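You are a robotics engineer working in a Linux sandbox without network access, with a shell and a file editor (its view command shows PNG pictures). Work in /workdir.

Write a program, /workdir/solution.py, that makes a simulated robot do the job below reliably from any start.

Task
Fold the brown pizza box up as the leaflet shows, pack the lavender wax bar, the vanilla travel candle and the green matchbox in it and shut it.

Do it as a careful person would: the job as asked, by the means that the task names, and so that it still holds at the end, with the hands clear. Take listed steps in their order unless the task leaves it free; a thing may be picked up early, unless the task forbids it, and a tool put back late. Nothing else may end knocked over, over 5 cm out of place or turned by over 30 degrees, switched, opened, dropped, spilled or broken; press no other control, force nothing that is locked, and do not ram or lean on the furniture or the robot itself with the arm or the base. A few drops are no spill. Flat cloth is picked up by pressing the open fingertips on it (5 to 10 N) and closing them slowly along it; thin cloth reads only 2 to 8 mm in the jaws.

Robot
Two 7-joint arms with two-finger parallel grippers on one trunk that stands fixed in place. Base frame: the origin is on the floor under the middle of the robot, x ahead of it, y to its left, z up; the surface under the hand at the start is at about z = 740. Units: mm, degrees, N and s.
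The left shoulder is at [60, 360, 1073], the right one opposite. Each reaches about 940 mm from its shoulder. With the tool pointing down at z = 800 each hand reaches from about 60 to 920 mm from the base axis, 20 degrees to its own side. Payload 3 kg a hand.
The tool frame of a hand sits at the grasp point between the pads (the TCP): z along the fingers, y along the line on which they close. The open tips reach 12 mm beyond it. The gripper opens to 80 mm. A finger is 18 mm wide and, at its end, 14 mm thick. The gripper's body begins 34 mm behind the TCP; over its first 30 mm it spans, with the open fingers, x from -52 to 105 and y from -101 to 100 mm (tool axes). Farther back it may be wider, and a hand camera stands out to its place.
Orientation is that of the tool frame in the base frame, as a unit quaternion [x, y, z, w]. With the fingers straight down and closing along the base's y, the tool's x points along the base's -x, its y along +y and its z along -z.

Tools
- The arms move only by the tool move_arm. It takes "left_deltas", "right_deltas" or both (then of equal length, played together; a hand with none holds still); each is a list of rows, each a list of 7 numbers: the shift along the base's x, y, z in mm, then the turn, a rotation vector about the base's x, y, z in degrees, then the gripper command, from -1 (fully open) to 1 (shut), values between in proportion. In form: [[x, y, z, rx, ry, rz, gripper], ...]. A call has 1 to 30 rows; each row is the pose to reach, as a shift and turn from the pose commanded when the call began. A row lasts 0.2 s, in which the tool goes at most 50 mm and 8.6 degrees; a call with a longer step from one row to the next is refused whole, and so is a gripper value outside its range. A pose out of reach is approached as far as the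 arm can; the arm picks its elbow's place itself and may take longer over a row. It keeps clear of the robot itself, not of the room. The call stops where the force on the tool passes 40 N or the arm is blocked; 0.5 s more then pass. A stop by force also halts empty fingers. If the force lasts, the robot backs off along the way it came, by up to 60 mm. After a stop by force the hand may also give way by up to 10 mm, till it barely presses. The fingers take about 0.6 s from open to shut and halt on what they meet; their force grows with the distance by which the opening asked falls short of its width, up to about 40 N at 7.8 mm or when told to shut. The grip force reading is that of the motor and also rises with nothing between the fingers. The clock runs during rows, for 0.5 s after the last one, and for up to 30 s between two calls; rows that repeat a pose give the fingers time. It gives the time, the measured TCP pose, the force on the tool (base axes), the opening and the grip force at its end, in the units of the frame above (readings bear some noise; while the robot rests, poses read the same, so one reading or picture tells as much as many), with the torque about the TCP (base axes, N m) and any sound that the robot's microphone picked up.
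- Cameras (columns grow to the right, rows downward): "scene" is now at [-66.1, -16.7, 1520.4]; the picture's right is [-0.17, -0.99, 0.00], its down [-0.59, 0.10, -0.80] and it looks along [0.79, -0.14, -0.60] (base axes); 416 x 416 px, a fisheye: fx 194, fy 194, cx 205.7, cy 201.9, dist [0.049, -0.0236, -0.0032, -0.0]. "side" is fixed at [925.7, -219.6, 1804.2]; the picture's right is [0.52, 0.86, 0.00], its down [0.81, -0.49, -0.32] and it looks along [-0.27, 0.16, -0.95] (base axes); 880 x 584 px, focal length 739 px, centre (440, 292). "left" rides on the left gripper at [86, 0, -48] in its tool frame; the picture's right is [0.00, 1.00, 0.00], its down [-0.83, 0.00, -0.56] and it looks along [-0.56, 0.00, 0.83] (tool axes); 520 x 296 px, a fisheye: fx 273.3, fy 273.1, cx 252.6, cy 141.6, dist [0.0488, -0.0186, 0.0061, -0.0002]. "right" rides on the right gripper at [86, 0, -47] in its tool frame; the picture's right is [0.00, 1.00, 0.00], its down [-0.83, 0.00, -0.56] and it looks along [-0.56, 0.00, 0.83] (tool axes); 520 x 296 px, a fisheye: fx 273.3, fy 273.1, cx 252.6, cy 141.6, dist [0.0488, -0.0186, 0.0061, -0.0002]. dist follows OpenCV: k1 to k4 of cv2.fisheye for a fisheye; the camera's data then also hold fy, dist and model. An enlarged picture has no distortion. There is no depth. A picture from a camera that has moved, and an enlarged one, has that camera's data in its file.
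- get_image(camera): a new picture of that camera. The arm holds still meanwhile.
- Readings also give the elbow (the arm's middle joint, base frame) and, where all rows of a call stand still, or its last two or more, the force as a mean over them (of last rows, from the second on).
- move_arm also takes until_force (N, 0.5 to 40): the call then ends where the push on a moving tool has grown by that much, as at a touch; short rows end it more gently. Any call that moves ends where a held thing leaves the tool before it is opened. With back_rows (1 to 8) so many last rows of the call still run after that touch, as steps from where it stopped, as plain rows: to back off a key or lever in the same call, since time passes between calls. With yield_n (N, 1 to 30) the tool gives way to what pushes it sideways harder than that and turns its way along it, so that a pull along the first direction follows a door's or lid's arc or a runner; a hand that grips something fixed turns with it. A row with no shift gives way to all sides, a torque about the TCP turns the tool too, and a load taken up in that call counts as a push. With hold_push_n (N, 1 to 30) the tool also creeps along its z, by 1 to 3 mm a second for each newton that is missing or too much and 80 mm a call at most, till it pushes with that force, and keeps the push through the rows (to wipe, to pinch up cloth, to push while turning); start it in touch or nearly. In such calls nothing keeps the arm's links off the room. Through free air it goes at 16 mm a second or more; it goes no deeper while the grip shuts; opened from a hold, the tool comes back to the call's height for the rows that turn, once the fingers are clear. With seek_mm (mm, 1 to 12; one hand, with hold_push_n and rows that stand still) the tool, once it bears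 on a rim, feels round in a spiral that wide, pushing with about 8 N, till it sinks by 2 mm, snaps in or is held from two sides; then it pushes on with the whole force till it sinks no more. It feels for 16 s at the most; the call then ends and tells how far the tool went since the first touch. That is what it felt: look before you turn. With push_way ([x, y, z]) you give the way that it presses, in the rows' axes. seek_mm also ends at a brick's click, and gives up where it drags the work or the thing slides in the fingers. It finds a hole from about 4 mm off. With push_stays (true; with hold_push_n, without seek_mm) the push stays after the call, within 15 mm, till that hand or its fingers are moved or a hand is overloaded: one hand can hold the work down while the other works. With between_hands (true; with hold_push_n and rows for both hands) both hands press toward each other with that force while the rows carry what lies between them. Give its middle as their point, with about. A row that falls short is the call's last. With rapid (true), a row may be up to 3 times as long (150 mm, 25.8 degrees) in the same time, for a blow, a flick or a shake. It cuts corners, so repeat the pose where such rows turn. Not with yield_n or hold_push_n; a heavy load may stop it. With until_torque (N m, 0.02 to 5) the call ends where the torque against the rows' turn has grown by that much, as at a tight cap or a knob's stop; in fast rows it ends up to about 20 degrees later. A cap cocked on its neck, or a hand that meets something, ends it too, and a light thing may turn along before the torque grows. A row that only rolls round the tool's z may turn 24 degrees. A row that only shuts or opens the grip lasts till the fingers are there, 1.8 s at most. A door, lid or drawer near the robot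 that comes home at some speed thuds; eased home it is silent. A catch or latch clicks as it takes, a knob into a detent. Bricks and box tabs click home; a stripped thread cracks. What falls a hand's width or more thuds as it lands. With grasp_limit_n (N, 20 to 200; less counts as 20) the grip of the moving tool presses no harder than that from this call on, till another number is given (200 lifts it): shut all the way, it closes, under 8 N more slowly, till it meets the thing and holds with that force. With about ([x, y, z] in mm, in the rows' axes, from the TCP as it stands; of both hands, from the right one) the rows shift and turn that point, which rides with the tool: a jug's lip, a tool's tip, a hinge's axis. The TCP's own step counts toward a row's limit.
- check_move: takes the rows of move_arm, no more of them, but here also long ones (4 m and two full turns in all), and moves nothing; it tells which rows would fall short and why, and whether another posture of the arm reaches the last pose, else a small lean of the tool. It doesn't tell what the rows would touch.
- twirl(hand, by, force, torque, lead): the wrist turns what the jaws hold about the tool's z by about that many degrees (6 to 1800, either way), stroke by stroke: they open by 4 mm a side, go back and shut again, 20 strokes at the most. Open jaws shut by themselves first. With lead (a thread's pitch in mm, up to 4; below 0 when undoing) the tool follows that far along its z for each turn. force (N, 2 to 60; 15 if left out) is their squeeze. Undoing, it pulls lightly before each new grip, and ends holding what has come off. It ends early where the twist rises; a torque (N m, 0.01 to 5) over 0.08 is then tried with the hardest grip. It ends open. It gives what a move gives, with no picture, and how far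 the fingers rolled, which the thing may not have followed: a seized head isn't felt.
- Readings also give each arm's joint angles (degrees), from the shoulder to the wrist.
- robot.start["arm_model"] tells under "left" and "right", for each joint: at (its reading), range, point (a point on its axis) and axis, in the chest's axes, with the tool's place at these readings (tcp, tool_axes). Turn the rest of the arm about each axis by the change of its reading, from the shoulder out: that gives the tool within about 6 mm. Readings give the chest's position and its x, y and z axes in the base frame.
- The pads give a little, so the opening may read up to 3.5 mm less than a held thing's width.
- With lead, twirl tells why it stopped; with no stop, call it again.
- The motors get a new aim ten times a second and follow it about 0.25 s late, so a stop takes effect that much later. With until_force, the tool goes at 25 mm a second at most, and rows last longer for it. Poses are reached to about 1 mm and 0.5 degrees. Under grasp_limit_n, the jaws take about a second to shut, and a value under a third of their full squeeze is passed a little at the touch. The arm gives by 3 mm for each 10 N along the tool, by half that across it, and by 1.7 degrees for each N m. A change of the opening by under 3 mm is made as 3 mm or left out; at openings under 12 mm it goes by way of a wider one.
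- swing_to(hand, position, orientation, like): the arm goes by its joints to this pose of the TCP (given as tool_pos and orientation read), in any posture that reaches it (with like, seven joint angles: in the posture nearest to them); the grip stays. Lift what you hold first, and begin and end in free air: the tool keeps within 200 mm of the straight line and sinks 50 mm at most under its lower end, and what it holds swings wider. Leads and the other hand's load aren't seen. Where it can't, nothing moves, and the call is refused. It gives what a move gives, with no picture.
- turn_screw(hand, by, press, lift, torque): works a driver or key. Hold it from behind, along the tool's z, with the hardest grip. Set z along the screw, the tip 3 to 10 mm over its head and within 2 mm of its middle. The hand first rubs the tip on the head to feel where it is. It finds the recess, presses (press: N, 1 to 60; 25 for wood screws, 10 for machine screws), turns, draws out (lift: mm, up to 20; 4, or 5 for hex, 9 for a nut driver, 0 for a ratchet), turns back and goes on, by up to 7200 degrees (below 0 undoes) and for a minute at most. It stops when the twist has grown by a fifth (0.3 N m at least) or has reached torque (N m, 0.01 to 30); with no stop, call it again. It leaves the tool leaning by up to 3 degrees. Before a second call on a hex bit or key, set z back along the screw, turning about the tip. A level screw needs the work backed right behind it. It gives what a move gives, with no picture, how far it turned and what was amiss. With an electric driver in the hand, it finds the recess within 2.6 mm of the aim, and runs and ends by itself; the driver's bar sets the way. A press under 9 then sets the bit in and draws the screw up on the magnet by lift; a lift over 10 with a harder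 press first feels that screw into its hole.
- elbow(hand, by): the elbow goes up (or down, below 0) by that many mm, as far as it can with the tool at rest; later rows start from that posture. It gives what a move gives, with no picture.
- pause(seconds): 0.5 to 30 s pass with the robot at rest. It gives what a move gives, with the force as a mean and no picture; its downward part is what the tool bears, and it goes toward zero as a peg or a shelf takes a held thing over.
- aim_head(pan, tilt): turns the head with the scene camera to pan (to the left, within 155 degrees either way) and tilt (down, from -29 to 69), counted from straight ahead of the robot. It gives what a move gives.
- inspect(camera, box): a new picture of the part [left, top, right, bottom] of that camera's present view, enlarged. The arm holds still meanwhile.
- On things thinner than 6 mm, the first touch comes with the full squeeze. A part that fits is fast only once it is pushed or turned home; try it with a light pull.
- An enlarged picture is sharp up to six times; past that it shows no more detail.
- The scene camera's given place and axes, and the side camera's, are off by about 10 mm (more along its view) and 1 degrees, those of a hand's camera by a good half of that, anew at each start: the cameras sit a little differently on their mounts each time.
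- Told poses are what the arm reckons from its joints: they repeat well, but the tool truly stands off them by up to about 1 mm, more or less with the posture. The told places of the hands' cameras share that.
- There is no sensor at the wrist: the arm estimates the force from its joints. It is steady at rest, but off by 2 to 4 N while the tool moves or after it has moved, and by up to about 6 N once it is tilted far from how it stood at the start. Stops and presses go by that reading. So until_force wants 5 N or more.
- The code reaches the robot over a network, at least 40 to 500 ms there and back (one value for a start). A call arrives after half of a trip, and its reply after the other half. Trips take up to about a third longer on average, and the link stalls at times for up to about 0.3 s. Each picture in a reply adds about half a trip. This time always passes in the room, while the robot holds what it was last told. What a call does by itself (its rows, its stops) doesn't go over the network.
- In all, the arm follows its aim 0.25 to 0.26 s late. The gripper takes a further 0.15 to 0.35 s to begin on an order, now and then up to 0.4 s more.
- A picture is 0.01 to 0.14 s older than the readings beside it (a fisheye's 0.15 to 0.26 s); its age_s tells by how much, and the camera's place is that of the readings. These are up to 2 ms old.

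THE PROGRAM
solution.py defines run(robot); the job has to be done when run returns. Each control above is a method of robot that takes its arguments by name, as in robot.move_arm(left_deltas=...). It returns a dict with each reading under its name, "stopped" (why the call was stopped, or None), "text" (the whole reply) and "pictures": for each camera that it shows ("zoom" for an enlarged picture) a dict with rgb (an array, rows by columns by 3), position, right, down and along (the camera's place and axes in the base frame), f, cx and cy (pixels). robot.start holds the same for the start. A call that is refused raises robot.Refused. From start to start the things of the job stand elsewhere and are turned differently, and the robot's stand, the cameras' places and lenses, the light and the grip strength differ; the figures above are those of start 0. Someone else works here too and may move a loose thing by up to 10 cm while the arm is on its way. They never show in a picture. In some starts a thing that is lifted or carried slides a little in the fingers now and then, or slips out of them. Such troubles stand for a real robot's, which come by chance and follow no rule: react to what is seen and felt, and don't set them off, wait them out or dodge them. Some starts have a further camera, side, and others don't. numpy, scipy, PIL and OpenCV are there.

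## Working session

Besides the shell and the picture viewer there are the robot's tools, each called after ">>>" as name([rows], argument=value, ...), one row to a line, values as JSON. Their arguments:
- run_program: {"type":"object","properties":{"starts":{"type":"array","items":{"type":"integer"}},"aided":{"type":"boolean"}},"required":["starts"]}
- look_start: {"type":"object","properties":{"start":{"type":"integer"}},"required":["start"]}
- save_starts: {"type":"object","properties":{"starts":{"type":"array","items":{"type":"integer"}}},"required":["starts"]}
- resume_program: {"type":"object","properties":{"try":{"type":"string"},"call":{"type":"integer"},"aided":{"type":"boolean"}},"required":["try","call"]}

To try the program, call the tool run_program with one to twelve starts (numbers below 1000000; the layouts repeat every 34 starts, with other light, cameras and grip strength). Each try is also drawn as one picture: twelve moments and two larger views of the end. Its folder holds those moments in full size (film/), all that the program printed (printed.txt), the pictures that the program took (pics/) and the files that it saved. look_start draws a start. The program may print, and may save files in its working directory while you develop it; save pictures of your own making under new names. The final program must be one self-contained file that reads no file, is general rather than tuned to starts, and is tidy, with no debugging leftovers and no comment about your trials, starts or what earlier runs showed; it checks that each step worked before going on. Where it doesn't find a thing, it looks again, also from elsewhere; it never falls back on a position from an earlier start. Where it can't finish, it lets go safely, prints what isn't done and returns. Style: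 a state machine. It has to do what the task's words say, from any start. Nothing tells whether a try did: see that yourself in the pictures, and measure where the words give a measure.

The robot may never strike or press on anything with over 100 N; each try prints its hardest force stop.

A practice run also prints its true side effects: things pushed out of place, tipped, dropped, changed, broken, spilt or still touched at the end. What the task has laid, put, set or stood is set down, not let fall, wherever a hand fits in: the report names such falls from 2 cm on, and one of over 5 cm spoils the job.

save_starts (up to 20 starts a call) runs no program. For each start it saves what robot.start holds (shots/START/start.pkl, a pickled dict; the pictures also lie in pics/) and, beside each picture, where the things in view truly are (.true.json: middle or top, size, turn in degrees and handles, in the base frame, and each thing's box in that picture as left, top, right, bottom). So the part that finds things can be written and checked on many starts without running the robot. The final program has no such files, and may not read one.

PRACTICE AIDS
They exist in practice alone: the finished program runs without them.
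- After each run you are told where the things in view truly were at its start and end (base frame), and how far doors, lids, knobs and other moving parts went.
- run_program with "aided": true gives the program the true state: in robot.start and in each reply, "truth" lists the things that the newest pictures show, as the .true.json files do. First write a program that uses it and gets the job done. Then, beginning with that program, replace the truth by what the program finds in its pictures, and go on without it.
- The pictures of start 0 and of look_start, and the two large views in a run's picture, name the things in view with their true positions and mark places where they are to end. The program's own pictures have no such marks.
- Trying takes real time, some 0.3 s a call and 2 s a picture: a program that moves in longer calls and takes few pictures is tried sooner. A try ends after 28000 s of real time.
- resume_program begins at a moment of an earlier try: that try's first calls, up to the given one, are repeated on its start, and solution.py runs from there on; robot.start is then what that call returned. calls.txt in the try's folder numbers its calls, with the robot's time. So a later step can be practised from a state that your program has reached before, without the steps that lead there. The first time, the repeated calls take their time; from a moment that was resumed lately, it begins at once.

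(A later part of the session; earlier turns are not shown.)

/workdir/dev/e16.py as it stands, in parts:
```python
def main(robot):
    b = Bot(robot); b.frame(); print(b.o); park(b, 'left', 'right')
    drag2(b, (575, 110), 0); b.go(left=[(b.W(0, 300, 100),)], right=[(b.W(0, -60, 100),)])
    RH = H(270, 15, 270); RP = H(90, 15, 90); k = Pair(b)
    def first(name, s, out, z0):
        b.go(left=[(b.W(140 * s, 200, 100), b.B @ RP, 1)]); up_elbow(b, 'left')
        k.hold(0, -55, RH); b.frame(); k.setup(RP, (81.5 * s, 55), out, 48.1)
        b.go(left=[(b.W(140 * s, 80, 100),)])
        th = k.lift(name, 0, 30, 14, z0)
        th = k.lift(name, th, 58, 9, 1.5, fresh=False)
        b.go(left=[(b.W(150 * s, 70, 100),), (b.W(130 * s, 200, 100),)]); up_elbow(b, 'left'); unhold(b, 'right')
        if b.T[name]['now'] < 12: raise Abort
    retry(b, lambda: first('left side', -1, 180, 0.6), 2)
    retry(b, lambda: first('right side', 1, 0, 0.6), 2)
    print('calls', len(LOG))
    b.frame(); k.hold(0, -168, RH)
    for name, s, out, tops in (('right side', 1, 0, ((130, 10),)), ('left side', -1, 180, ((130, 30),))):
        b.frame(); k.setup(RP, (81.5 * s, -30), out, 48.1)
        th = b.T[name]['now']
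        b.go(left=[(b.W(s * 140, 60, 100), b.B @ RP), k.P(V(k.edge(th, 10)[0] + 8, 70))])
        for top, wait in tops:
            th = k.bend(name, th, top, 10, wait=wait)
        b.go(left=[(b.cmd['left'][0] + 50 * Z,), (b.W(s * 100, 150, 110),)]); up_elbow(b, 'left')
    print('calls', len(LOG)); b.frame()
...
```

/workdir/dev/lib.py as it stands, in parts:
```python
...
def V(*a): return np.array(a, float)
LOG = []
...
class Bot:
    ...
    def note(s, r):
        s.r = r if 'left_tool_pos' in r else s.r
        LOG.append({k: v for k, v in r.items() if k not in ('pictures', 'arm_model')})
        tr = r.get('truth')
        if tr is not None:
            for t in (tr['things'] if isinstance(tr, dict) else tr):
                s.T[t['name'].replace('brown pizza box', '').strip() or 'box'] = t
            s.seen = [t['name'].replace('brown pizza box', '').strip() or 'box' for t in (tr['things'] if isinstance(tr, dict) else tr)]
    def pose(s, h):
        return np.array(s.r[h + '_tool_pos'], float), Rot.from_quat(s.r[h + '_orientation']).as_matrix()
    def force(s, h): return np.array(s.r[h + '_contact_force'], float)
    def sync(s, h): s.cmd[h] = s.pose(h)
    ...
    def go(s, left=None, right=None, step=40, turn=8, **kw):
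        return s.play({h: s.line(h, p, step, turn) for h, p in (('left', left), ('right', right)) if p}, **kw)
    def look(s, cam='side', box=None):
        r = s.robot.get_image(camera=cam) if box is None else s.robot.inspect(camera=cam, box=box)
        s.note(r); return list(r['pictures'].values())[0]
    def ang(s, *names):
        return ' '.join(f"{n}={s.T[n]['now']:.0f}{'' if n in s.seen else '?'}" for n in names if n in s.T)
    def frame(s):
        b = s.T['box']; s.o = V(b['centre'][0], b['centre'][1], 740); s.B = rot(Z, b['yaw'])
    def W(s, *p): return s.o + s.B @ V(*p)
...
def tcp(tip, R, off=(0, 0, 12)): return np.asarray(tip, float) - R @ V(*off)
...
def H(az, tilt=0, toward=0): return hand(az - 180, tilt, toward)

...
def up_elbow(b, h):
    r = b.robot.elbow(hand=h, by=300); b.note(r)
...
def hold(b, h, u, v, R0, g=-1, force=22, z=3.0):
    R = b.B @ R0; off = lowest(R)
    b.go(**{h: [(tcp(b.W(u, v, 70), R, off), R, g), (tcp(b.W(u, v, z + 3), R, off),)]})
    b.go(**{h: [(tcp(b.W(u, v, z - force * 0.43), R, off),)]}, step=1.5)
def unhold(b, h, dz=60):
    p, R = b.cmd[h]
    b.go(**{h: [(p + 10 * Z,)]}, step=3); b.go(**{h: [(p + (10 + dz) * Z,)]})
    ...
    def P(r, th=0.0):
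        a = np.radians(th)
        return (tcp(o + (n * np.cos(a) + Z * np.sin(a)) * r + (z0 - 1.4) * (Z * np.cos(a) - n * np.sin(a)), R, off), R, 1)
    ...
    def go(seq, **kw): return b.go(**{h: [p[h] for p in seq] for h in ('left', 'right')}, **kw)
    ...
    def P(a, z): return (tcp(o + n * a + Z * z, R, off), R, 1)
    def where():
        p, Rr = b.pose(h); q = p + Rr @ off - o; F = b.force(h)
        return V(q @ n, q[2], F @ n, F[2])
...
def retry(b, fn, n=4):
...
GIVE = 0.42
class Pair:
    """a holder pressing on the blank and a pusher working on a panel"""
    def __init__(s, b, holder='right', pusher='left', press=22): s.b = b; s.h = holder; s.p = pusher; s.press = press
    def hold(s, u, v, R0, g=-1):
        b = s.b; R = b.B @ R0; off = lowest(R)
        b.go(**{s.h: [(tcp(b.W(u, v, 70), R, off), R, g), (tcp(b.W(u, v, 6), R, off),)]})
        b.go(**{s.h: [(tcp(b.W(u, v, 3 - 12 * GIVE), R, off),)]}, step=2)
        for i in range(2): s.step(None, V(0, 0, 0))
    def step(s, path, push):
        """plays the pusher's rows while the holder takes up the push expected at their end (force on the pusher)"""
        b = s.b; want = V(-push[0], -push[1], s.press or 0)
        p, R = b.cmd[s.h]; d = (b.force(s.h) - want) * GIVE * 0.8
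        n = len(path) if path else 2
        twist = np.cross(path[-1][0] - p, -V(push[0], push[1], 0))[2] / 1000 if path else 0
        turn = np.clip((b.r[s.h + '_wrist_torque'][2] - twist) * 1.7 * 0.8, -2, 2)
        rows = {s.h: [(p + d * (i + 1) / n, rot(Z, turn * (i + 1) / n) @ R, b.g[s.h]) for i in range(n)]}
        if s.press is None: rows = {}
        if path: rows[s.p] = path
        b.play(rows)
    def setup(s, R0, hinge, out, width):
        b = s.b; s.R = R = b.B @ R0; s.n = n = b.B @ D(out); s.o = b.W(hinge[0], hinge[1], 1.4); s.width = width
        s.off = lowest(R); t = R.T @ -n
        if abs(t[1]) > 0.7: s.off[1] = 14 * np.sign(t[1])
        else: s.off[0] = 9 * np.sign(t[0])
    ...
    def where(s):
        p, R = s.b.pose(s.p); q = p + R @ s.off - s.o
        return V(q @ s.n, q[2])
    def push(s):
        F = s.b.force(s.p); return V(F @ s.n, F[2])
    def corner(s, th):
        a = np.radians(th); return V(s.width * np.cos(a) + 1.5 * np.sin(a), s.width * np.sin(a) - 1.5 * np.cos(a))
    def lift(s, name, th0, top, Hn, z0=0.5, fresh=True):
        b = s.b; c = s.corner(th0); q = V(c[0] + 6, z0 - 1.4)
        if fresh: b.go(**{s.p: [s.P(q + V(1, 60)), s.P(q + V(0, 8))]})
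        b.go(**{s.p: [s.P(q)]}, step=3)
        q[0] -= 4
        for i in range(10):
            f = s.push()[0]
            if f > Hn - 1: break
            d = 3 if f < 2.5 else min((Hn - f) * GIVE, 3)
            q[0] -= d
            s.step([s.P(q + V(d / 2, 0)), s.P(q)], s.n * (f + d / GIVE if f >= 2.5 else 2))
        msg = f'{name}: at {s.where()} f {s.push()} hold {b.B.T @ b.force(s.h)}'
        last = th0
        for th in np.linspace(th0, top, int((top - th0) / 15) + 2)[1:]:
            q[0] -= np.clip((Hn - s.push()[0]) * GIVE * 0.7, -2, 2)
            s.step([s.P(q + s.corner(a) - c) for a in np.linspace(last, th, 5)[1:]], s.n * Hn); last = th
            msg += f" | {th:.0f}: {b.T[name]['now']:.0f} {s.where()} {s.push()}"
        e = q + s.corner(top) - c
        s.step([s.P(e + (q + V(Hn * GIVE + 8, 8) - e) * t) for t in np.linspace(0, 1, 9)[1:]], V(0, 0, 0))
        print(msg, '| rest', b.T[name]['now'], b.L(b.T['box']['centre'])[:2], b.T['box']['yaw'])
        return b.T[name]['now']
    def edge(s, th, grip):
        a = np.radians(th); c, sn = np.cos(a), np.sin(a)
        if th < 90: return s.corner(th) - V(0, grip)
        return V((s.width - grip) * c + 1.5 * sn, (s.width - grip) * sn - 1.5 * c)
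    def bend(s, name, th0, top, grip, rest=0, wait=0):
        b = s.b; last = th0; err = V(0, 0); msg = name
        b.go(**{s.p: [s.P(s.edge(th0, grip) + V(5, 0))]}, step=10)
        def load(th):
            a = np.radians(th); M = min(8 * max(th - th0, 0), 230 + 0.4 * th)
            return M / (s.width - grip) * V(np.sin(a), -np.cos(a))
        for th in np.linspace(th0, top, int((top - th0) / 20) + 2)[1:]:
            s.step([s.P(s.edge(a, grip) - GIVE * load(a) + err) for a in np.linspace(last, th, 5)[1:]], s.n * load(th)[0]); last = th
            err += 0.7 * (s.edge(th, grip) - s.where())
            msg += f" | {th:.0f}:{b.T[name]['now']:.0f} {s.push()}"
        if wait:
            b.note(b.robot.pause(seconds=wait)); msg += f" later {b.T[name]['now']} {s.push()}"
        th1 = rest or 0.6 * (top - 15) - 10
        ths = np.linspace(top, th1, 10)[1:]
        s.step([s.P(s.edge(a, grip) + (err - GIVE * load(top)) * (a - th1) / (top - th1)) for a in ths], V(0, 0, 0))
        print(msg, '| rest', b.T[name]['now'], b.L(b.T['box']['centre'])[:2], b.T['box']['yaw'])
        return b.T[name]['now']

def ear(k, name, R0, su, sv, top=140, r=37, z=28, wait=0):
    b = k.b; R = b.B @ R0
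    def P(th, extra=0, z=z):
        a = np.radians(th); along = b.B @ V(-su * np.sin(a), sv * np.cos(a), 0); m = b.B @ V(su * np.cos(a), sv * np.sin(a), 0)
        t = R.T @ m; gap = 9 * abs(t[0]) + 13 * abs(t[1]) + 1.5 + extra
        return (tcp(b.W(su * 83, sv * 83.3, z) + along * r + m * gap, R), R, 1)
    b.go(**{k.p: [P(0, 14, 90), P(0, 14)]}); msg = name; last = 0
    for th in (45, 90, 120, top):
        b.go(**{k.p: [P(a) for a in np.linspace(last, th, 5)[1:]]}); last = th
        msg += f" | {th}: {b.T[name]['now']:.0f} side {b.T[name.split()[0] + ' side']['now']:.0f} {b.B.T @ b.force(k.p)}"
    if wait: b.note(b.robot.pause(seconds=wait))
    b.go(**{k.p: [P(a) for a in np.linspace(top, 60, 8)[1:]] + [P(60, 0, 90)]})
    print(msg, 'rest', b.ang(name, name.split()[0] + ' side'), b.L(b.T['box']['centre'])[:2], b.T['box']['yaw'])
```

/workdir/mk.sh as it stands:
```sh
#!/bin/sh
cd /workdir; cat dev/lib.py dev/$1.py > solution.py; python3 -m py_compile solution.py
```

```bash
cd /workdir; cat > tools_log.py <<'EOF'
import pickle, sys, glob, numpy as np
from scipy.spatial.transform import Rotation as Rot
np.set_printoptions(precision=1,suppress=True,linewidth=220)
d=sorted(glob.glob(f'runs/{int(sys.argv[1]):03d}_*'))[0]
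L=pickle.load(open(d+'/log.pkl','rb'))
a,b=int(sys.argv[2]),int(sys.argv[3]); hs=sys.argv[4].split(',') if len(sys.argv)>4 else ['left','right']
f=lambda v,n=1:','.join(f'{x:.{n}f}' for x in v)
for i in range(a,min(b,len(L))):
    r=L[i]; s=f"{i}"
    for h in hs:
        if h+'_tool_pos' in r:
            R=Rot.from_quat(r[h+'_orientation']).as_matrix(); p=np.array(r[h+'_tool_pos'])+R[:,2]*12
            s+=f" {h[0]} {f(p)} F {f(r[h+'_contact_force'],0)} t{r[h+'_wrist_torque'][2]:.1f} w{r[h+'_opening']:.0f}"
        else:
            t=[t for t in r.get('truth',[]) if t['name'].endswith(h)]
            if t: s+=f" | {t[0]['now']}" if 'now' in t[0] else f" | {f(t[0]['centre'][:2],0)} {t[0].get('yaw')}"
    print(s,(r.get('stopped') or '')[:30])
EOF
python3 tools_log.py 31 24 58 left,right,box,"left side"
```

```text
24 l 438.8,180.8,827.8 F 0,1,0 t0.0 w0 r 583.0,63.0,745.3 F -2,-0,22 t-0.1 w80 | 581,109 2.0 | 0.2 
25 l 429.9,149.6,750.6 F 0,1,0 t0.1 w0 r 583.1,63.0,745.3 F -3,-0,22 t-0.1 w80 | 581,109 2.0 | 0.2 
26 l 429.9,149.9,742.1 F -0,1,0 t0.1 w0 r 583.1,63.0,745.3 F -1,0,21 t-0.1 w80 | 581,109 2.0 | 0.2 
27 l 437.0,150.1,742.7 F 1,0,-1 t0.1 w0 r 583.1,63.0,745.3 F 0,-1,20 t-0.1 w80 | 581,109 2.0 | 0.2 
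28 l 437.8,150.5,742.9 F -5,-0,0 t0.1 w0 r 583.1,63.0,745.3 F 2,2,20 t-0.1 w80 | 581,109 2.0 | 0.2 
29 l 438.4,150.6,743.0 F -12,3,3 t0.1 w0 r 583.0,63.6,745.2 F 8,2,18 t-0.3 w79 | 581,109 1.0 | 0.2 
30 l 441.0,151.5,742.9 F -8,2,4 t0.1 w0 r 581.8,63.8,745.3 F 11,-0,21 t-0.1 w79 | 583,107 0.0 | 0.2 
31 l 442.6,151.8,742.9 F -12,5,2 t0.1 w0 r 580.6,63.9,745.2 F 11,3,21 t-0.1 w78 | 583,105 -1.0 | 0.2 
32 l 442.7,151.8,742.8 F -12,4,2 t0.1 w0 r 579.8,64.5,745.3 F 12,3,21 t-0.2 w78 | 583,105 -1.0 | 0.1 
33 l 444.6,152.0,742.9 F -12,5,4 t0.2 w0 r 579.1,64.8,745.4 F 12,3,21 t-0.0 w79 | 584,103 -2.0 | 0.1 
34 l 445.0,152.1,742.9 F -11,5,1 t0.2 w0 r 578.3,65.6,745.4 F 10,4,22 t-0.0 w78 | 585,103 -2.0 | 0.1 
35 l 447.6,152.7,742.7 F -8,5,3 t0.1 w0 r 577.5,66.3,745.3 F 11,2,22 t-0.1 w79 | 586,101 -3.0 | 0.4 
36 l 448.7,152.8,742.8 F -12,6,3 t0.1 w0 r 576.5,66.7,745.4 F 10,1,22 t-0.1 w79 | 586,100 -4.0 | 0.4 
37 l 451.9,152.0,749.7 F -5,6,-2 t0.1 w0 r 575.5,66.5,745.2 F 11,2,21 t0.0 w78 | 587,98 -5.0 | 7.2 
38 l 458.8,150.6,759.4 F -0,0,-0 t0.2 w0 r 573.8,67.0,745.2 F 8,1,24 t-0.2 w79 | 587,97 -6.0 | 0.1 
39 l 463.2,151.4,765.3 F -0,0,-1 t0.2 w0 r 572.0,67.2,745.6 F -1,-0,2 t-0.1 w80 | 585,97 -5.0 | 0.1 stopped in row 4 (right hand):
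40 l 463.3,151.2,848.1 F 3,-1,-0 t0.0 w0 r 572.1,67.2,745.5 F -1,0,2 t0.1 w80 | 586,97 -5.0 | 0.1 
41 l 463.2,151.4,848.0 F 2,-0,-1 t0.1 w0 r 572.6,67.4,848.3 F -0,2,-0 t0.0 w80 | 586,97 -5.0 | 0.1 
42 l 463.5,303.8,828.6 F 2,-0,1 t0.1 w0 r 572.7,67.1,848.0 F -1,2,-1 t-0.0 w80 | 586,97 -5.0 | 0.1 
43 l 463.6,303.8,828.5 F 2,-0,1 t0.1 w0 r 572.7,67.2,848.0 F -1,2,-1 t-0.0 w80 | 586,97 -5.0 | 0.1 
44 l 463.7,303.9,828.5 F 1,-1,1 t0.1 w0 r 582.7,50.3,748.2 F -0,2,1 t-0.0 w80 | 586,97 -5.0 | 0.1 
45 l 463.5,303.8,828.7 F 1,-1,1 t0.1 w0 r 582.6,51.5,745.3 F -3,-1,11 t0.1 w80 | 586,97 -5.0 | 0.1 
46 l 463.4,303.8,828.7 F 1,-1,1 t0.1 w0 r 582.7,51.5,745.2 F -3,-1,18 t0.1 w80 | 586,97 -5.0 | 0.1 
47 l 463.4,303.9,828.7 F 1,-1,1 t0.1 w0 r 582.7,51.5,745.2 F -2,1,19 t-0.2 w80 | 586,97 -5.0 | 0.1 
48 l 453.5,185.4,827.8 F 1,-1,1 t0.0 w0 r 582.7,51.5,745.2 F -2,1,19 t-0.1 w80 | 586,97 -5.0 | 0.1 
49 l 440.9,156.0,751.0 F 0,-1,1 t0.2 w0 r 582.7,51.6,745.2 F -2,2,19 t-0.1 w80 | 586,97 -5.0 | 0.1 
50 l 441.2,156.2,742.9 F 0,1,0 t0.1 w0 r 582.7,51.7,745.2 F -2,1,20 t-0.1 w80 | 586,97 -5.0 | 0.1 
51 l 447.7,155.5,742.7 F 2,2,1 t0.1 w0 r 582.7,51.6,745.1 F 1,0,20 t-0.1 w80 | 586,97 -5.0 | 0.1 
52 l 448.4,154.8,742.9 F -4,2,5 t0.2 w0 r 582.7,51.6,745.1 F 1,-0,22 t-0.1 w80 | 586,97 -5.0 | 0.0 
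53 l 449.3,154.7,742.8 F -12,4,8 t0.2 w0 r 582.2,52.4,745.3 F 9,2,18 t-0.3 w79 | 586,97 -5.0 | -0.0 
54 l 449.4,154.7,742.8 F -12,4,8 t0.2 w0 r 581.4,53.2,745.3 F 11,0,20 t-0.1 w79 | 586,97 -6.0 | -0.0 
55 l 449.5,154.7,742.8 F -12,4,9 t0.2 w0 r 580.4,54.3,745.3 F 10,0,21 t-0.2 w79 | 586,97 -6.0 | -0.0 
56 l 449.7,154.4,742.9 F -0,2,2 t0.2 w0 r 580.1,54.6,745.8 F -0,1,1 t0.1 w80 | 588,95 -7.0 | 0.5 stopped in row 2 (right hand):
57 l 449.2,155.3,847.1 F 2,-0,1 t0.0 w0 r 580.0,54.8,745.6 F 0,1,0 t0.1 w80 | 588,95 -7.0 | 0.5 
```

```bash
cd /workdir; python3 - <<'EOF'
import pickle, numpy as np
from scipy.spatial.transform import Rotation as Rot
np.set_printoptions(precision=2,suppress=True,linewidth=220)
for run,idx in (('031',range(21,38,2)),('030',range(56,76,2))):
    L=pickle.load(open(f'runs/{run}_start28/log.pkl','rb'))
    for i in idx:
        r=L[i]; R=Rot.from_quat(r['right_orientation']).as_matrix()
        print(run,i,r['right_contact_force'],r['right_wrist_torque'],'y axis',R[:,1],'dz over 94',round(R[2,1]*94,2),r['right_opening'], r['left_contact_force'])
EOF
```

```text
031 21 [-2.6, -1.3, 10.8] [-0.3, -0.15, 0.12] y axis [-1.   -0.03 -0.  ] dz over 94 -0.01 79.7 [2.8, 1.7, 0.2]
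031 23 [-1.2, 0.1, 20.6] [-0.34, 0.04, -0.2] y axis [-1.   -0.03 -0.  ] dz over 94 -0.14 79.7 [2.8, 1.7, 0.1]
031 25 [-2.8, -0.1, 22.5] [-0.34, -0.11, -0.14] y axis [-1.   -0.03 -0.  ] dz over 94 -0.29 79.7 [0.1, 0.7, 0.3]
031 27 [0.4, -0.7, 20.5] [-0.35, 0.01, -0.08] y axis [-1.   -0.03 -0.  ] dz over 94 -0.16 79.7 [0.8, 0.5, -0.8]
031 29 [8.1, 2.5, 18.1] [-0.29, 0.07, -0.27] y axis [-1.   -0.05 -0.  ] dz over 94 -0.39 79.0 [-11.9, 3.1, 2.9]
031 31 [10.9, 3.2, 21.4] [-0.43, 0.47, -0.09] y axis [-0.99 -0.11 -0.01] dz over 94 -0.64 78.4 [-11.9, 4.7, 1.5]
031 33 [12.1, 2.7, 20.9] [-0.48, 0.47, -0.03] y axis [-0.99 -0.17 -0.  ] dz over 94 -0.42 78.7 [-11.8, 5.3, 3.5]
031 35 [11.3, 1.5, 22.3] [-0.45, 0.5, -0.09] y axis [-0.97 -0.24 -0.  ] dz over 94 -0.44 78.7 [-8.4, 5.3, 3.0]
031 37 [11.4, 1.6, 21.1] [-0.59, 0.38, 0.01] y axis [-0.96 -0.29 -0.01] dz over 94 -0.47 78.4 [-5.4, 6.5, -1.9]
030 56 [-0.4, 0.1, -0.4] [-0.11, -0.37, 0.02] y axis [-1.   -0.01 -0.  ] dz over 94 -0.4 80.0 [1.1, 0.9, 1.3]
030 58 [-5.4, -2.9, 11.8] [-0.14, -0.1, -0.07] y axis [-1.    0.04 -0.  ] dz over 94 -0.09 80.0 [0.3, 0.5, 1.7]
030 60 [-0.4, 0.2, 18.4] [-0.14, 0.07, 0.0] y axis [-1.    0.03 -0.  ] dz over 94 -0.38 80.0 [0.3, 0.4, 1.8]
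030 62 [0.2, 0.6, 18.0] [-0.13, 0.08, 0.02] y axis [-1.    0.04 -0.  ] dz over 94 -0.35 80.0 [-0.8, -0.4, 1.0]
030 64 [-1.0, -0.4, 20.6] [-0.15, 0.1, -0.01] y axis [-1.    0.04 -0.  ] dz over 94 -0.35 80.0 [2.9, -0.7, 0.5]
030 66 [-12.3, 0.0, 23.9] [-0.21, -0.05, 0.08] y axis [-1.    0.03 -0.  ] dz over 94 -0.06 80.0 [12.5, 0.6, -0.8]
030 68 [-13.3, 0.5, 22.5] [-0.2, -0.07, 0.17] y axis [-1.    0.02  0.  ] dz over 94 0.04 80.0 [12.6, 1.5, -1.7]
030 70 [-14.5, -1.4, 22.9] [-0.22, -0.09, 0.24] y axis [-1.    0.02  0.  ] dz over 94 0.02 80.0 [8.9, 2.6, -0.9]
030 72 [-1.2, 3.6, 16.3] [-0.13, 0.02, 0.15] y axis [-1.    0.03 -0.  ] dz over 94 -0.18 80.0 [-0.5, 1.3, 1.9]
030 74 [-8.4, -1.2, 22.6] [-0.22, -0.02, 0.12] y axis [-1.    0.03 -0.  ] dz over 94 -0.19 80.0 [5.3, 0.4, 0.0]
```

```bash
cd /workdir
python3 - <<'EOF'
s=open('/workdir/dev/lib.py').read()
a=s.index("        twist = np.cross(path"); z=s.index("        if s.press is None: rows = {}")
s=s[:a]+"        rows = {s.h: [(p + d * (i + 1) / n, R, b.g[s.h]) for i in range(n)]}\n"+s[z:]
s=s.replace("def hold(s, u, v, R0, g=-1):","def hold(s, u, v, R0, g=1):")
a=s.index("    def lift(s, name, th0"); z=s.index("    def edge(s, th, grip)")
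s=s[:a]+'''    def aim(s, Hn):
        d = s.b.pose(s.p)[0] + s.R @ s.off - s.b.pose(s.h)[0]; d[2] = 0
        t = d - s.n * (d @ s.n)
        return Hn * (s.n + t / max(d @ s.n, 1.4 * np.linalg.norm(t)))
    def lift(s, name, th0, top, Hn, z0=0.5, fresh=True):
        b = s.b; c = s.corner(th0); q = V(c[0] + 6, z0 - 1.4); e = V(0, 0, 0)
        if fresh: b.go(**{s.p: [s.P(q + V(1, 60)), s.P(q + V(0, 8))]})
        b.go(**{s.p: [s.P(q)]}, step=3)
        q[0] -= 4
        def lack(Hn):
            d = (b.force(s.p) - s.aim(Hn)) * GIVE * 0.8; d[2] = 0
            return d
        for i in range(10):
            f = s.push()[0]
            if f > Hn - 1: break
            want = min(Hn, f + 7) if f >= 2.5 else 0
            d = lack(want) if want else -3 * s.n
            s.step([s.P(q, e + d / 2), s.P(q, e + d)], s.aim(want or 2)); e += d
        msg = f'{name}: at {s.where()} f {b.B.T @ b.force(s.p)} hold {b.B.T @ b.force(s.h)}'
        last = th0
        for th in np.linspace(th0, top, int((top - th0) / 16) + 2)[1:]:
            d = np.clip(lack(Hn), -2, 2)
            s.step([s.P(q + s.corner(last + (th - last) * t) - c, e + d * t) for t in np.linspace(0, 1, 5)[1:]], s.aim(Hn)); last = th; e += d
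            msg += f" | {th:.0f}: {b.T[name]['now']:.0f} {s.where()} {s.push()}"
        p = s.P(q + s.corner(top) - c, e)[0]; p1 = s.P(q + V(6, 8))[0]
        s.step([(p + (p1 - p) * t, s.R, 1) for t in np.linspace(0, 1, 9)[1:]], V(0, 0, 0))
        print(msg, '| rest', b.T[name]['now'], b.L(b.T['box']['centre'])[:2], b.T['box']['yaw'])
        return b.T[name]['now']
'''+s[z:]
s=s.replace("s.n * load(th)[0]); last = th","s.aim(load(th)[0])); last = th")
open('/workdir/dev/lib.py','w').write(s)
s=open('/workdir/dev/e16.py').read()
a=s.index("    def first("); z=s.index("    print('calls', len(LOG))\n    b.frame(); k.hold(0, -168")
s=s[:a]+'''    def first(name, s, out, v):
        b.go(left=[(b.W(140 * s, 200, 100), b.B @ RP, 1)]); up_elbow(b, 'left')
        k.hold(0, -v, RH); b.frame(); k.setup(RP, (81.5 * s, v), out, 48.1)
        b.go(left=[(b.W(140 * s, 80, 100),)])
        if s > 0:
            th = k.lift(name, 0, 30, 13, 0.5)
            th = k.lift(name, th, 55, 8, 1.5, fresh=False)
        else: k.lift(name, 0, 55, 8, -9)
        b.go(left=[(b.W(150 * s, 70, 100),), (b.W(130 * s, 200, 100),)]); up_elbow(b, 'left'); unhold(b, 'right')
        if b.T[name]['now'] < 12: raise Abort
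    retry(b, lambda: first('left side', -1, 180, 38), 2)
    retry(b, lambda: first('right side', 1, 0, 28), 2)
'''+s[z:]
s=s.replace("(575, 110), 0)","(552, 110), 0, 6)")
open('/workdir/dev/e16.py','w').write(s)
EOF
./mk.sh e16
```

```text
(no output)
```

>>> run_program(starts=[28], aided=true)

```text
start 28: the program ran to its end; ended at 262 s after 136 calls; force stops 0; side effects: none; picture: runs/032_start28/film.png
truly, at the start (base frame, mm): brown pizza box middle [598.0, 5.0, 741.0], turned 0.0 degrees; lavender wax bar middle [671.0, -320.0, 749.0], turned -143.0 degrees; brown pizza box inside top [598.0, 7.0, 743.0], turned 0.0 degrees; vanilla travel candle middle [507.0, -354.0, 751.0], turned -128.0 degrees; green matchbox middle [715.0, -224.0, 748.0], turned -108.0 degrees; brown pizza box left side middle [493.0, 4.0, 741.0], turned to 0.0 degrees (shut 90.0, open 0.0); brown pizza box left back ear middle [492.0, 114.0, 741.0], turned to 0.0 degrees (shut 90.0, open 0.0); brown pizza box back wall middle [598.0, 116.0, 741.0], turned to -0.0 degrees (shut 90.0, open 0.0); brown pizza box left front ear middle [493.0, -108.0, 741.0], turned to -0.0 degrees (shut 90.0, open 0.0); brown pizza box left lid wing middle [501.0, 224.0, 741.0], turned to 0.0 degrees (shut 90.0, open 0.0); brown pizza box front wall middle [599.0, -106.0, 741.0], turned to -0.0 degrees (shut 90.0, open 0.0); brown pizza box lid middle [597.0, 221.0, 741.0], turned to 0.0 degrees (shut 90.0, open 0.0); brown pizza box wall top middle [599.0, -133.0, 741.0], turned to -0.0 degrees (shut 90.0, open 0.0); brown pizza box right side middle [704.0, 6.0, 741.0], turned to 0.0 degrees (shut 90.0, open 0.0); brown pizza box right back ear middle [703.0,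 116.0, 741.0], turned to 0.0 degrees (shut 90.0, open 0.0); brown pizza box inner wall middle [599.0, -160.0, 741.0], turned to 0.0 degrees (shut 90.0, open 0.0)
truly, at the end (base frame, mm): brown pizza box middle [528.0, 130.0, 742.0], turned 8.0 degrees; lavender wax bar middle [671.0, -320.0, 749.0], turned -143.0 degrees; brown pizza box inside top [528.0, 131.0, 743.0], turned 8.0 degrees; vanilla travel candle middle [507.0, -354.0, 751.0], turned -128.0 degrees; green matchbox middle [715.0, -224.0, 748.0], turned -108.0 degrees; brown pizza box lid flap middle [485.0, 444.0, 742.0], turned to 0.4 degrees (shut 90.0, open 0.0); brown pizza box lid middle [499.0, 344.0, 741.0], turned to 0.7 degrees (shut 90.0, open 0.0); brown pizza box left lid wing middle [404.0, 334.0, 742.0], turned to 0.1 degrees (shut 90.0, open 0.0); brown pizza box right lid wing middle [593.0, 360.0, 742.0], turned to 0.8 degrees (shut 90.0, open 0.0); brown pizza box left back ear middle [450.0, 213.0, 773.0], turned to 68.7 degrees (shut 90.0, open 0.0); brown pizza box back wall middle [513.0, 239.0, 742.0], turned to -0.8 degrees (shut 90.0, open 0.0); brown pizza box right back ear middle [598.0, 250.0, 766.0], turned to -1.1 degrees (shut 90.0, open 0.0); brown pizza box left side middle [439.0, 117.0, 765.0], turned to 70.4 degrees (shut 90.0, open 0.0); brown pizza box right side middle [613.0, 141.0, 766.0], turned to 81.3 degrees (shut 90.0, open 0.0); brown pizza box left front ear middle [478.0, 33.0, 774.0], turned to 79.1 degrees (shut 90.0, open 0.0)
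truly, parts that move: brown pizza box left side turns from 90 (shut) to 0 (open) degrees: 0 at the start, -0.1 to 129.6 on the way, 70.4 at the end; brown pizza box left back ear turns from 90 (shut) to 0 (open) degrees: 0 at the start, 0 to 136.9 on the way, 68.7 at the end; brown pizza box back wall turns from 90 (shut) to 0 (open) degrees: -0 at the start, -6.9 to 1.2 on the way, -0.8 at the end; brown pizza box left front ear turns from 90 (shut) to 0 (open) degrees: -0 at the start, -0 to 156.3 on the way, 79.1 at the end; brown pizza box left lid wing turns from 90 (shut) to 0 (open) degrees: 0 at the start, 0 to 0.2 on the way, 0.1 at the end; brown pizza box front wall turns from 90 (shut) to 0 (open) degrees: -0 at the start, -2.2 to 1.8 on the way, 0.3 at the end; brown pizza box lid turns from 90 (shut) to 0 (open) degrees: 0 at the start, -0.1 to 5.4 on the way, 0.7 at the end; brown pizza box wall top turns from 90 (shut) to 0 (open) degrees: -0 at the start, -0.5 to 0.7 on the way, -0 at the end
[598.   5. 740.]
drag error [11. -4.] 1.0
drag error [4. 0.] 1.0
STOP stopped in row 2 (left hand): the arm was blocked (arm near the other arm);
left side: at [ 46.5 -11.3] f [-8.8  4.4  3.2] hold [ 6.5 -1.5 20.3] | 14: 12 [45.  -0.9] [ 5.4 -4.4] | 28: 26 [40.8 10.5] [ 7.9 -1.2] | 41: 41 [34.7 20.4] [6.7 1.1] | 55: 58 [24.4 29.6] [6.1 2.1] | rest 26.0 [0. 0.] 1.0
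right side: at [46.4  1. ] f [12.8  3.  -1.8] hold [-10.4  -7.6  24.8] | 15: 15 [44.4 11.2] [10.  -3.8] | 30: 32 [38.7 24.3] [ 9.6 -0.2] | rest 11.7 [0. 0.] 1.0
right side: at [44.5  1.7] f [7.6 2.7 2.9] hold [-8.3 -4.5 23.8] | 26: 27 [41.2 11.8] [ 8.  -0.7] | 41: 42 [34.7 22. ] [ 6.5 -0.5] | 55: 57 [25.4 30.7] [ 6.7 -1.3] | rest 25.9 [0. 0.] 1.0
calls 72
right side | 43:40 [4.7 0.1] | 61:58 [6.6 0.7] | 78:75 [7.5 7. ] | 95:94 [6.2 4.5] | 113:111 [5.  2.3] | 130:128 [3.8 6.7] later 129.8 [4.3 4.3] | rest 76.6 [-1.  0.] 1.0
left side | 43:39 [1.7 0.6] | 61:57 [5.4 2.2] | 78:76 [5.8 3.9] | 95:93 [3.2 5.2] | 113:112 [3.4 5.7] | 130:129 [0.1 6.5] later 129.6 [0.3 5.2] | rest 76.9 [0. 1.] 1.0
calls 100
left back ear | 45: 39 side 94 [-0.5  0.9  4.1] | 90: 90 side 78 [-0.5  2.   0.5] | 120: 119 side 77 [0.8 3.  2.3] | 140: 137 side 75 [ 2.  -0.2  0.4] rest left back ear=69 left side=72 [ 2. -0.] 1.0
right back ear | 45: 11 side 115 [6.2 5.  3.6] | 90: 10 side 128 [ 8.3 12.   4.4] | 120: -2 side 135 [4.5 6.9 4.7] | 140: -1 side 134 [2.9 5.1 2.5] rest right back ear=1 right side=79 [-21.   -2.6] 8.0
left front ear | 45: 34 side 93 [-3.  -0.7  0.7] | 90: 99 side 85 [-1.4 -3.8 -0.4] | 120: 133 side 78 [-0.5 -2.3 -0.6] | 150: 156 side 73 [ 0.9 -1.1  0. ] rest left front ear=79 left side=70 [ 6.8 -1.8] 9.0
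right front ear | 45: -1 side 137 [ 5.2 -3.  10.4] | 90: -0 side 137 [ 5.3 -0.4  9.6] | 120: -1 side 137 [  1.2 -15.6  13.3] | 150: -1 side 137 [ -3.9 -16.   15.1] rest right front ear=-0 right side=137? [ 0.5 20.1] 8.0
calls 135
```

```bash
cd /workdir
python3 tools_log.py 32 14 34 left,right; sed -n 95,104p runs/032_start28/calls.txt | cut -c1-150
```

```text
14 l 412.6,304.7,828.7 F 1,1,-2 t0.0 w0 r 556.9,53.4,828.5 F 1,1,-0 t-0.1 w0 
15 l 412.6,304.7,828.8 F -0,-0,2 t0.1 w0 r 557.2,80.5,749.6 F 0,-0,1 t0.1 w0 
16 l 412.5,304.7,828.8 F -0,-0,2 t0.1 w0 r 557.2,80.8,745.4 F -2,-4,10 t0.1 w0 
17 l 412.3,304.6,828.9 F -0,0,2 t0.1 w0 r 557.2,80.8,745.2 F -5,-3,18 t0.1 w0 
18 l 412.4,304.7,828.8 F -0,0,2 t0.1 w0 r 557.3,80.8,745.3 F -0,0,18 t0.1 w0 
19 l 415.1,185.2,828.4 F 2,0,-2 t0.1 w0 r 557.3,80.8,745.3 F -0,0,18 t0.1 w0 
20 l 406.4,137.7,741.7 F 2,0,1 t0.2 w0 r 557.3,80.8,745.3 F -2,-0,19 t0.2 w0 
21 l 406.0,138.0,740.0 F 1,0,0 t0.1 w0 r 557.2,80.6,745.6 F 0,0,1 t0.1 w0 stopped in row 2 (left hand): 
22 l 406.6,137.1,847.9 F 1,-0,0 t0.2 w0 r 557.2,80.7,745.6 F -0,0,2 t0.0 w0 
23 l 406.5,137.0,848.0 F 1,0,-0 t0.2 w0 r 556.9,80.8,848.0 F -1,1,-1 t-0.1 w0 
24 l 413.6,303.7,828.0 F -1,1,-2 t0.0 w0 r 557.3,80.4,847.8 F -0,0,-0 t0.1 w0 
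25 l 413.6,303.5,828.1 F -1,1,-2 t0.0 w0 r 557.2,80.4,847.8 F -0,1,-0 t0.0 w0 
26 l 413.4,303.5,828.2 F 0,0,-1 t-0.1 w0 r 558.2,81.1,748.1 F -1,1,1 t0.0 w0 
27 l 413.4,303.5,828.3 F 0,0,-1 t-0.1 w0 r 558.2,80.8,745.4 F -3,-1,11 t-0.0 w0 
28 l 413.3,303.4,828.3 F 0,0,-1 t-0.1 w0 r 558.3,80.9,745.3 F -3,-1,18 t0.0 w0 
29 l 413.3,303.4,828.3 F 0,0,-1 t-0.1 w0 r 558.3,80.9,745.2 F -1,-1,19 t0.0 w0 
30 l 415.3,184.2,827.9 F 2,0,0 t0.0 w0 r 558.3,80.9,745.2 F -2,-2,21 t0.0 w0 
31 l 406.2,136.3,740.9 F 0,0,2 t0.2 w0 r 558.3,80.9,745.2 F -2,-1,21 t-0.0 w0 
32 l 406.8,137.4,733.0 F 1,0,1 t0.1 w0 r 558.3,81.0,745.2 F -2,-2,22 t-0.0 w0 
33 l 413.1,136.0,733.4 F 1,0,-0 t0.1 w0 r 558.3,80.9,745.2 F 2,0,20 t0.0 w0 
95 148.7 s move_arm
96 179.3 s pause
97 181.7 s move_arm
98 183.7 s move_arm
99 184.5 s elbow
100 185.9 s move_arm
101 187.3 s move_arm
102 188.7 s move_arm
103 190.1 s move_arm
104 191.4 s move_arm
```

View /workdir/runs/032_start28/film.png

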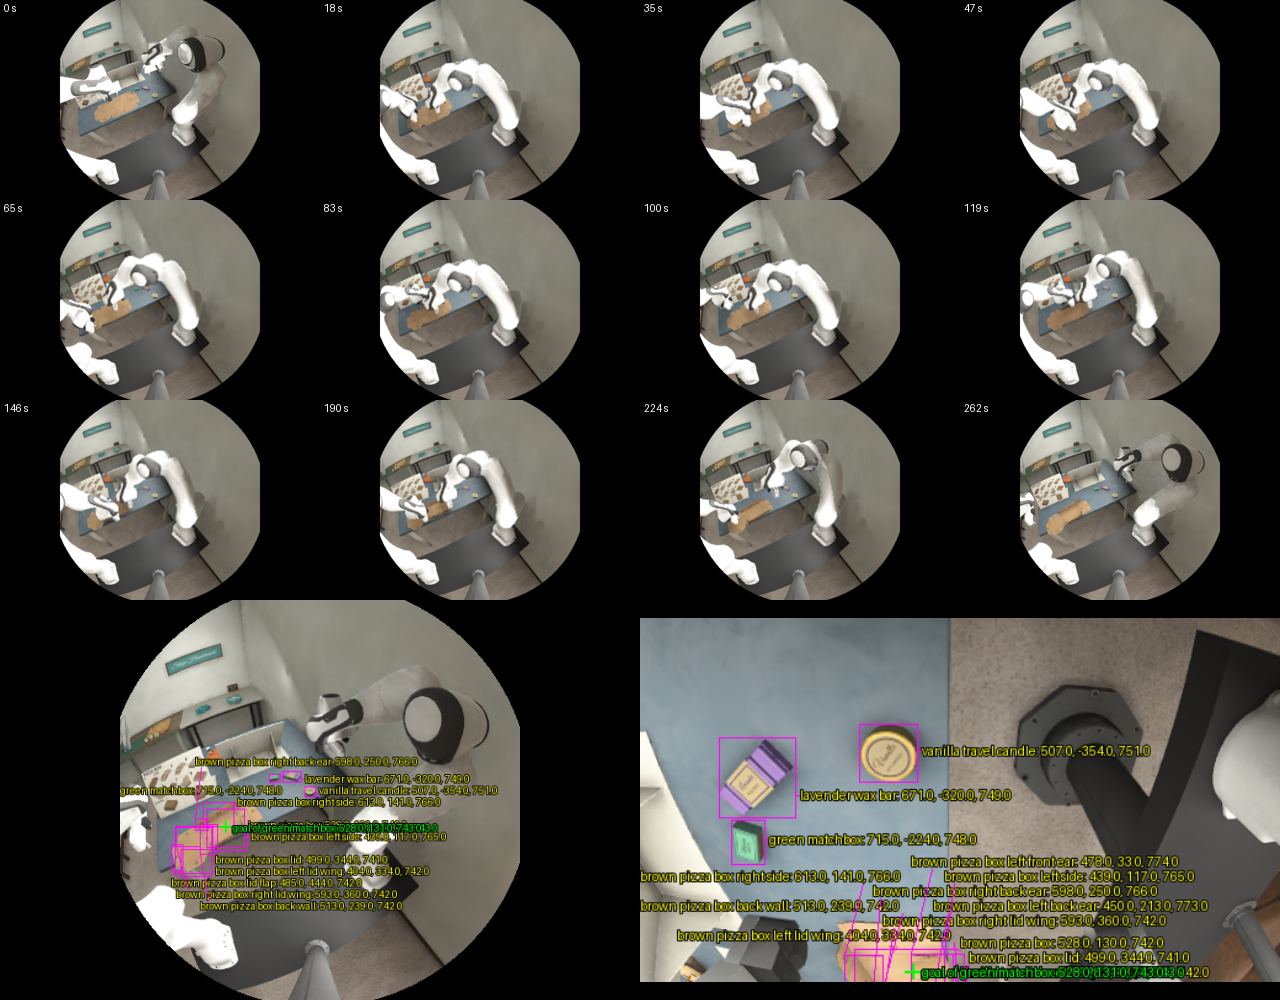

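```bash
cd /workdir; python3 - <<'EOF'
s=open('/workdir/dev/lib.py').read()
s=s[:s.index("def ear(")]+'''
def ear(k, name, az, su, sv, top=150, r=37, wait=6, lean=V(0, 0, 0)):
    b = k.b
    def P(th, extra=0, z=None):
        a = np.radians(th); along = V(-su * np.sin(a), sv * np.cos(a), 0); m = V(su * np.cos(a), sv * np.sin(a), 0)
        w = lean + m * np.interp(th, (45, 90), (8, 0))
        R = b.B @ H(az, np.linalg.norm(w), np.degrees(np.arctan2(w[1], w[0])))
        m = b.B @ m; t = R.T @ m; gap = 9 * abs(t[0]) + 13 * abs(t[1]) + 1.5 + extra
        if z is None: z = np.interp(th, (40, 90), (13, 24))
        return (tcp(b.W(su * 84, sv * 84.3, z) + b.B @ along * r + m * gap, R), R, 1)
    b.go(**{k.p: [P(0, 20, 90), P(0, 20, 30), P(0, 8)]}); msg = name; last = 0
    for th in (25, 50, 90, top):
        b.go(**{k.p: [P(a) for a in np.linspace(last, th, 6)[1:]]}); last = th
        msg += f" | {th}: {b.T[name]['now']:.0f} side {b.T[name.split()[0] + ' side']['now']:.0f} {np.linalg.norm(b.force(k.p)):.0f}N"
    if wait: b.note(b.robot.pause(seconds=wait))
    b.go(**{k.p: [P(a) for a in np.linspace(top, 70, 8)[1:]] + [P(70, 0, 90)]})
    print(msg, 'rest', b.ang(name, name.split()[0] + ' side'), b.L(b.T['box']['centre'])[:2], b.T['box']['yaw'])
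'''
open('/workdir/dev/lib.py','w').write(s)
EOF
cat > dev/e17.py <<'EOF'
def main(robot):
    b = Bot(robot); b.frame(); RH = H(270, 15, 270); RP = H(90, 15, 90); k = Pair(b, press=12)
    unhold(b, 'right', 20); b.sync('right'); k.hold(0, -150, RH); b.frame()
    ear(k, 'left back ear', 90, -1, 1)
    ear(k, 'right back ear', 90, 1, 1)
    unhold(b, 'right', 90); b.go(right=[(b.W(0, -250, 120),)])
    k = Pair(b, 'left', 'right', 12); k.hold(0, 170, RP); b.frame()
    ear(k, 'left front ear', 270, -1, -1)
    ear(k, 'right front ear', 270, 1, -1)
    unhold(b, 'left', 90); b.go(right=[(b.W(0, -250, 120),)]); print('calls', len(LOG))
    b.look('side')
EOF
./mk.sh e17
```

```text
(no output)
```

>>> resume_program(try="032_start28", call=99, aided=true)

```text
start 28: the program ran to its end; ended at 276 s after 45 calls; force stops 0; side effects: none; picture: runs/033_start28/film.png
truly, at the start (base frame, mm): brown pizza box middle [598.0, 5.0, 741.0], turned 0.0 degrees; lavender wax bar middle [671.0, -320.0, 749.0], turned -143.0 degrees; brown pizza box inside top [598.0, 7.0, 743.0], turned 0.0 degrees; vanilla travel candle middle [507.0, -354.0, 751.0], turned -128.0 degrees; green matchbox middle [715.0, -224.0, 748.0], turned -108.0 degrees; brown pizza box left side middle [493.0, 4.0, 741.0], turned to 0.0 degrees (shut 90.0, open 0.0); brown pizza box left back ear middle [492.0, 114.0, 741.0], turned to 0.0 degrees (shut 90.0, open 0.0); brown pizza box back wall middle [598.0, 116.0, 741.0], turned to -0.0 degrees (shut 90.0, open 0.0); brown pizza box left front ear middle [493.0, -108.0, 741.0], turned to -0.0 degrees (shut 90.0, open 0.0); brown pizza box left lid wing middle [501.0, 224.0, 741.0], turned to 0.0 degrees (shut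 90.0, open 0.0); brown pizza box front wall middle [599.0, -106.0, 741.0], turned to -0.0 degrees (shut 90.0, open 0.0); brown pizza box lid middle [597.0, 221.0, 741.0], turned to 0.0 degrees (shut 90.0, open 0.0); brown pizza box wall top middle [599.0, -133.0, 741.0], turned to -0.0 degrees (shut 90.0, open 0.0); brown pizza box right side middle [704.0, 6.0, 741.0], turned to 0.0 degrees (shut 90.0, open 0.0); brown pizza box right back ear middle [703.0, 116.0, 741.0], turned to 0.0 degrees (shut 90.0, open 0.0); brown pizza box inner wall middle [599.0, -160.0, 741.0], turned to 0.0 degrees (shut 90.0, open 0.0)
truly, at the end (base frame, mm): brown pizza box middle [554.0, 86.0, 742.0], turned -1.0 degrees; lavender wax bar middle [671.0, -320.0, 749.0], turned -143.0 degrees; brown pizza box inside top [554.0, 87.0, 743.0], turned -1.0 degrees; vanilla travel candle middle [507.0, -354.0, 751.0], turned -128.0 degrees; green matchbox middle [715.0, -224.0, 748.0], turned -108.0 degrees; brown pizza box lid middle [558.0, 302.0, 741.0], turned to 0.0 degrees (shut 90.0, open 0.0); brown pizza box left back ear middle [488.0, 186.0, 771.0], turned to 53.7 degrees (shut 90.0, open 0.0); brown pizza box back wall middle [556.0, 196.0, 741.0], turned to -0.0 degrees (shut 90.0, open 0.0); brown pizza box left lid wing middle [462.0, 307.0, 742.0], turned to 0.1 degrees (shut 90.0, open 0.0); brown pizza box inner wall middle [551.0, -79.0, 743.0], turned to 1.2 degrees (shut 90.0, open 0.0); brown pizza box right back ear middle [645.0, 194.0, 764.0], turned to 1.3 degrees (shut 90.0, open 0.0); brown pizza box right lid wing middle [653.0, 303.0, 742.0], turned to 0.1 degrees (shut 90.0, open 0.0); brown pizza box wall top middle [551.0, -52.0, 742.0], turned to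 1.2 degrees (shut 90.0, open 0.0); brown pizza box lid flap middle [560.0, 403.0, 742.0], turned to 0.2 degrees (shut 90.0, open 0.0); brown pizza box front wall middle [552.0, -25.0, 742.0], turned to 0.0 degrees (shut 90.0, open 0.0); brown pizza box right front ear middle [614.0, 3.0, 774.0], turned to 92.4 degrees (shut 90.0, open 0.0)
truly, parts that move: brown pizza box left side turns from 90 (shut) to 0 (open) degrees: 0 at the start, -0.1 to 129.6 on the way, 74.5 at the end; brown pizza box left back ear turns from 90 (shut) to 0 (open) degrees: 0 at the start, 0 to 93.6 on the way, 53.7 at the end; brown pizza box back wall turns from 90 (shut) to 0 (open) degrees: -0 at the start, -2.3 to 0.4 on the way, -0 at the end; brown pizza box left front ear turns from 90 (shut) to 0 (open) degrees: -0 at the start, -0 to 147.4 on the way, 85.8 at the end; brown pizza box left lid wing turns from 90 (shut) to 0 (open) degrees: 0 at the start, 0 to 0.2 on the way, 0.1 at the end; brown pizza box front wall turns from 90 (shut) to 0 (open) degrees: -0 at the start, -1.9 to 0.9 on the way, 0 at the end; brown pizza box lid turns from 90 (shut) to 0 (open) degrees: 0 at the start, -0.6 to 1.6 on the way, 0 at the end; brown pizza box wall top turns from 90 (shut) to 0 (open) degrees: -0 at the start, -0.4 to 1.3 on the way, 1.2 at the end
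left back ear | 25: 16 side 98 0N | 50: 32 side 97 2N | 90: 90 side 92 7N | 150: 94 side 92 16N rest left back ear=54 left side=77 [  9.6 -25.2] 1.0
right back ear | 25: 1 side 76 2N | 50: 1 side 76 2N | 90: 1 side 76 2N | 150: 1 side 76 2N rest right back ear=1 right side=76? [  9.6 -25.2] 1.0
left front ear | 25: 22 side 93 1N | 50: 47 side 91 3N | 90: 89 side 86 2N | 150: 147 side 75 2N rest left front ear=86 left side=74? [ 1. -0.] 1.0
right front ear | 25: 16 side 97 1N | 50: 38 side 95 2N | 90: 89 side 89 5N | 150: 156 side 71 2N rest right front ear=92 right side=71? [-6.   0.1] -1.0
calls 45
```

```bash
cd /workdir
python3 - <<'EOF'
s=open('/workdir/dev/lib.py').read()
s=s.replace("w = lean + m * np.interp(th, (45, 90), (8, 0))","w = lean + V(su, 0, 0) * np.interp(th, (45, 100), (10, 0)); r = np.interp(th, (30, 85), (40, 33))")
s=s.replace("gap = 9 * abs(t[0]) + 13 * abs(t[1]) + 1.5 + extra","gap = 9 * abs(t[0]) + 15 * abs(t[1]) + 1.5 + extra")
s=s.replace("z = np.interp(th, (40, 90), (13, 24))","z = np.interp(th, (30, 90), (13, 26))")
s=s.replace("    b = k.b\n    def P(th, extra=0","    b = k.b; b.frame()\n    def P(th, extra=0")
s+='''
def pinch(b, h, su, v, R0, z=24):
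    R = b.B @ R0
    b.go(**{h: [(tcp(b.W(su * 88, v, 85), R), R, 0), (tcp(b.W(su * 88, v, z), R),), (tcp(b.W(su * 83, v, z), R),)]})
    b.go(**{h: [(b.cmd[h][0], R, 1)]}, grasp_limit_n=200)
    print('pinched', b.r[h + '_opening'], b.force(h))
'''
open('/workdir/dev/lib.py','w').write(s)
EOF
cat > dev/e17.py <<'EOF'
def main(robot):
    b = Bot(robot); b.frame(); RH = H(270, 15, 270); RP = H(90, 15, 90); k = Pair(b, press=14)
    unhold(b, 'right', 20); b.sync('right'); k.hold(0, -150, RH); b.frame()
    ear(k, 'left back ear', 180, -1, 1)
    ear(k, 'right back ear', 180, 1, 1)
    unhold(b, 'right', 90); b.go(right=[(b.W(0, -250, 120),)])
    k = Pair(b, 'left', 'right', 14); k.hold(0, 170, RP); b.frame()
    ear(k, 'left front ear', 180, -1, -1)
    ear(k, 'right front ear', 180, 1, -1)
    unhold(b, 'left', 90); b.go(right=[(b.W(0, -250, 120),)]); print('calls', len(LOG))
    b.frame(); pinch(b, 'left', 1, 40, H(90, 20, 90)); b.frame(); print('calls', len(LOG))
    b.look('side')
EOF
./mk.sh e17
```

```text
(no output)
```

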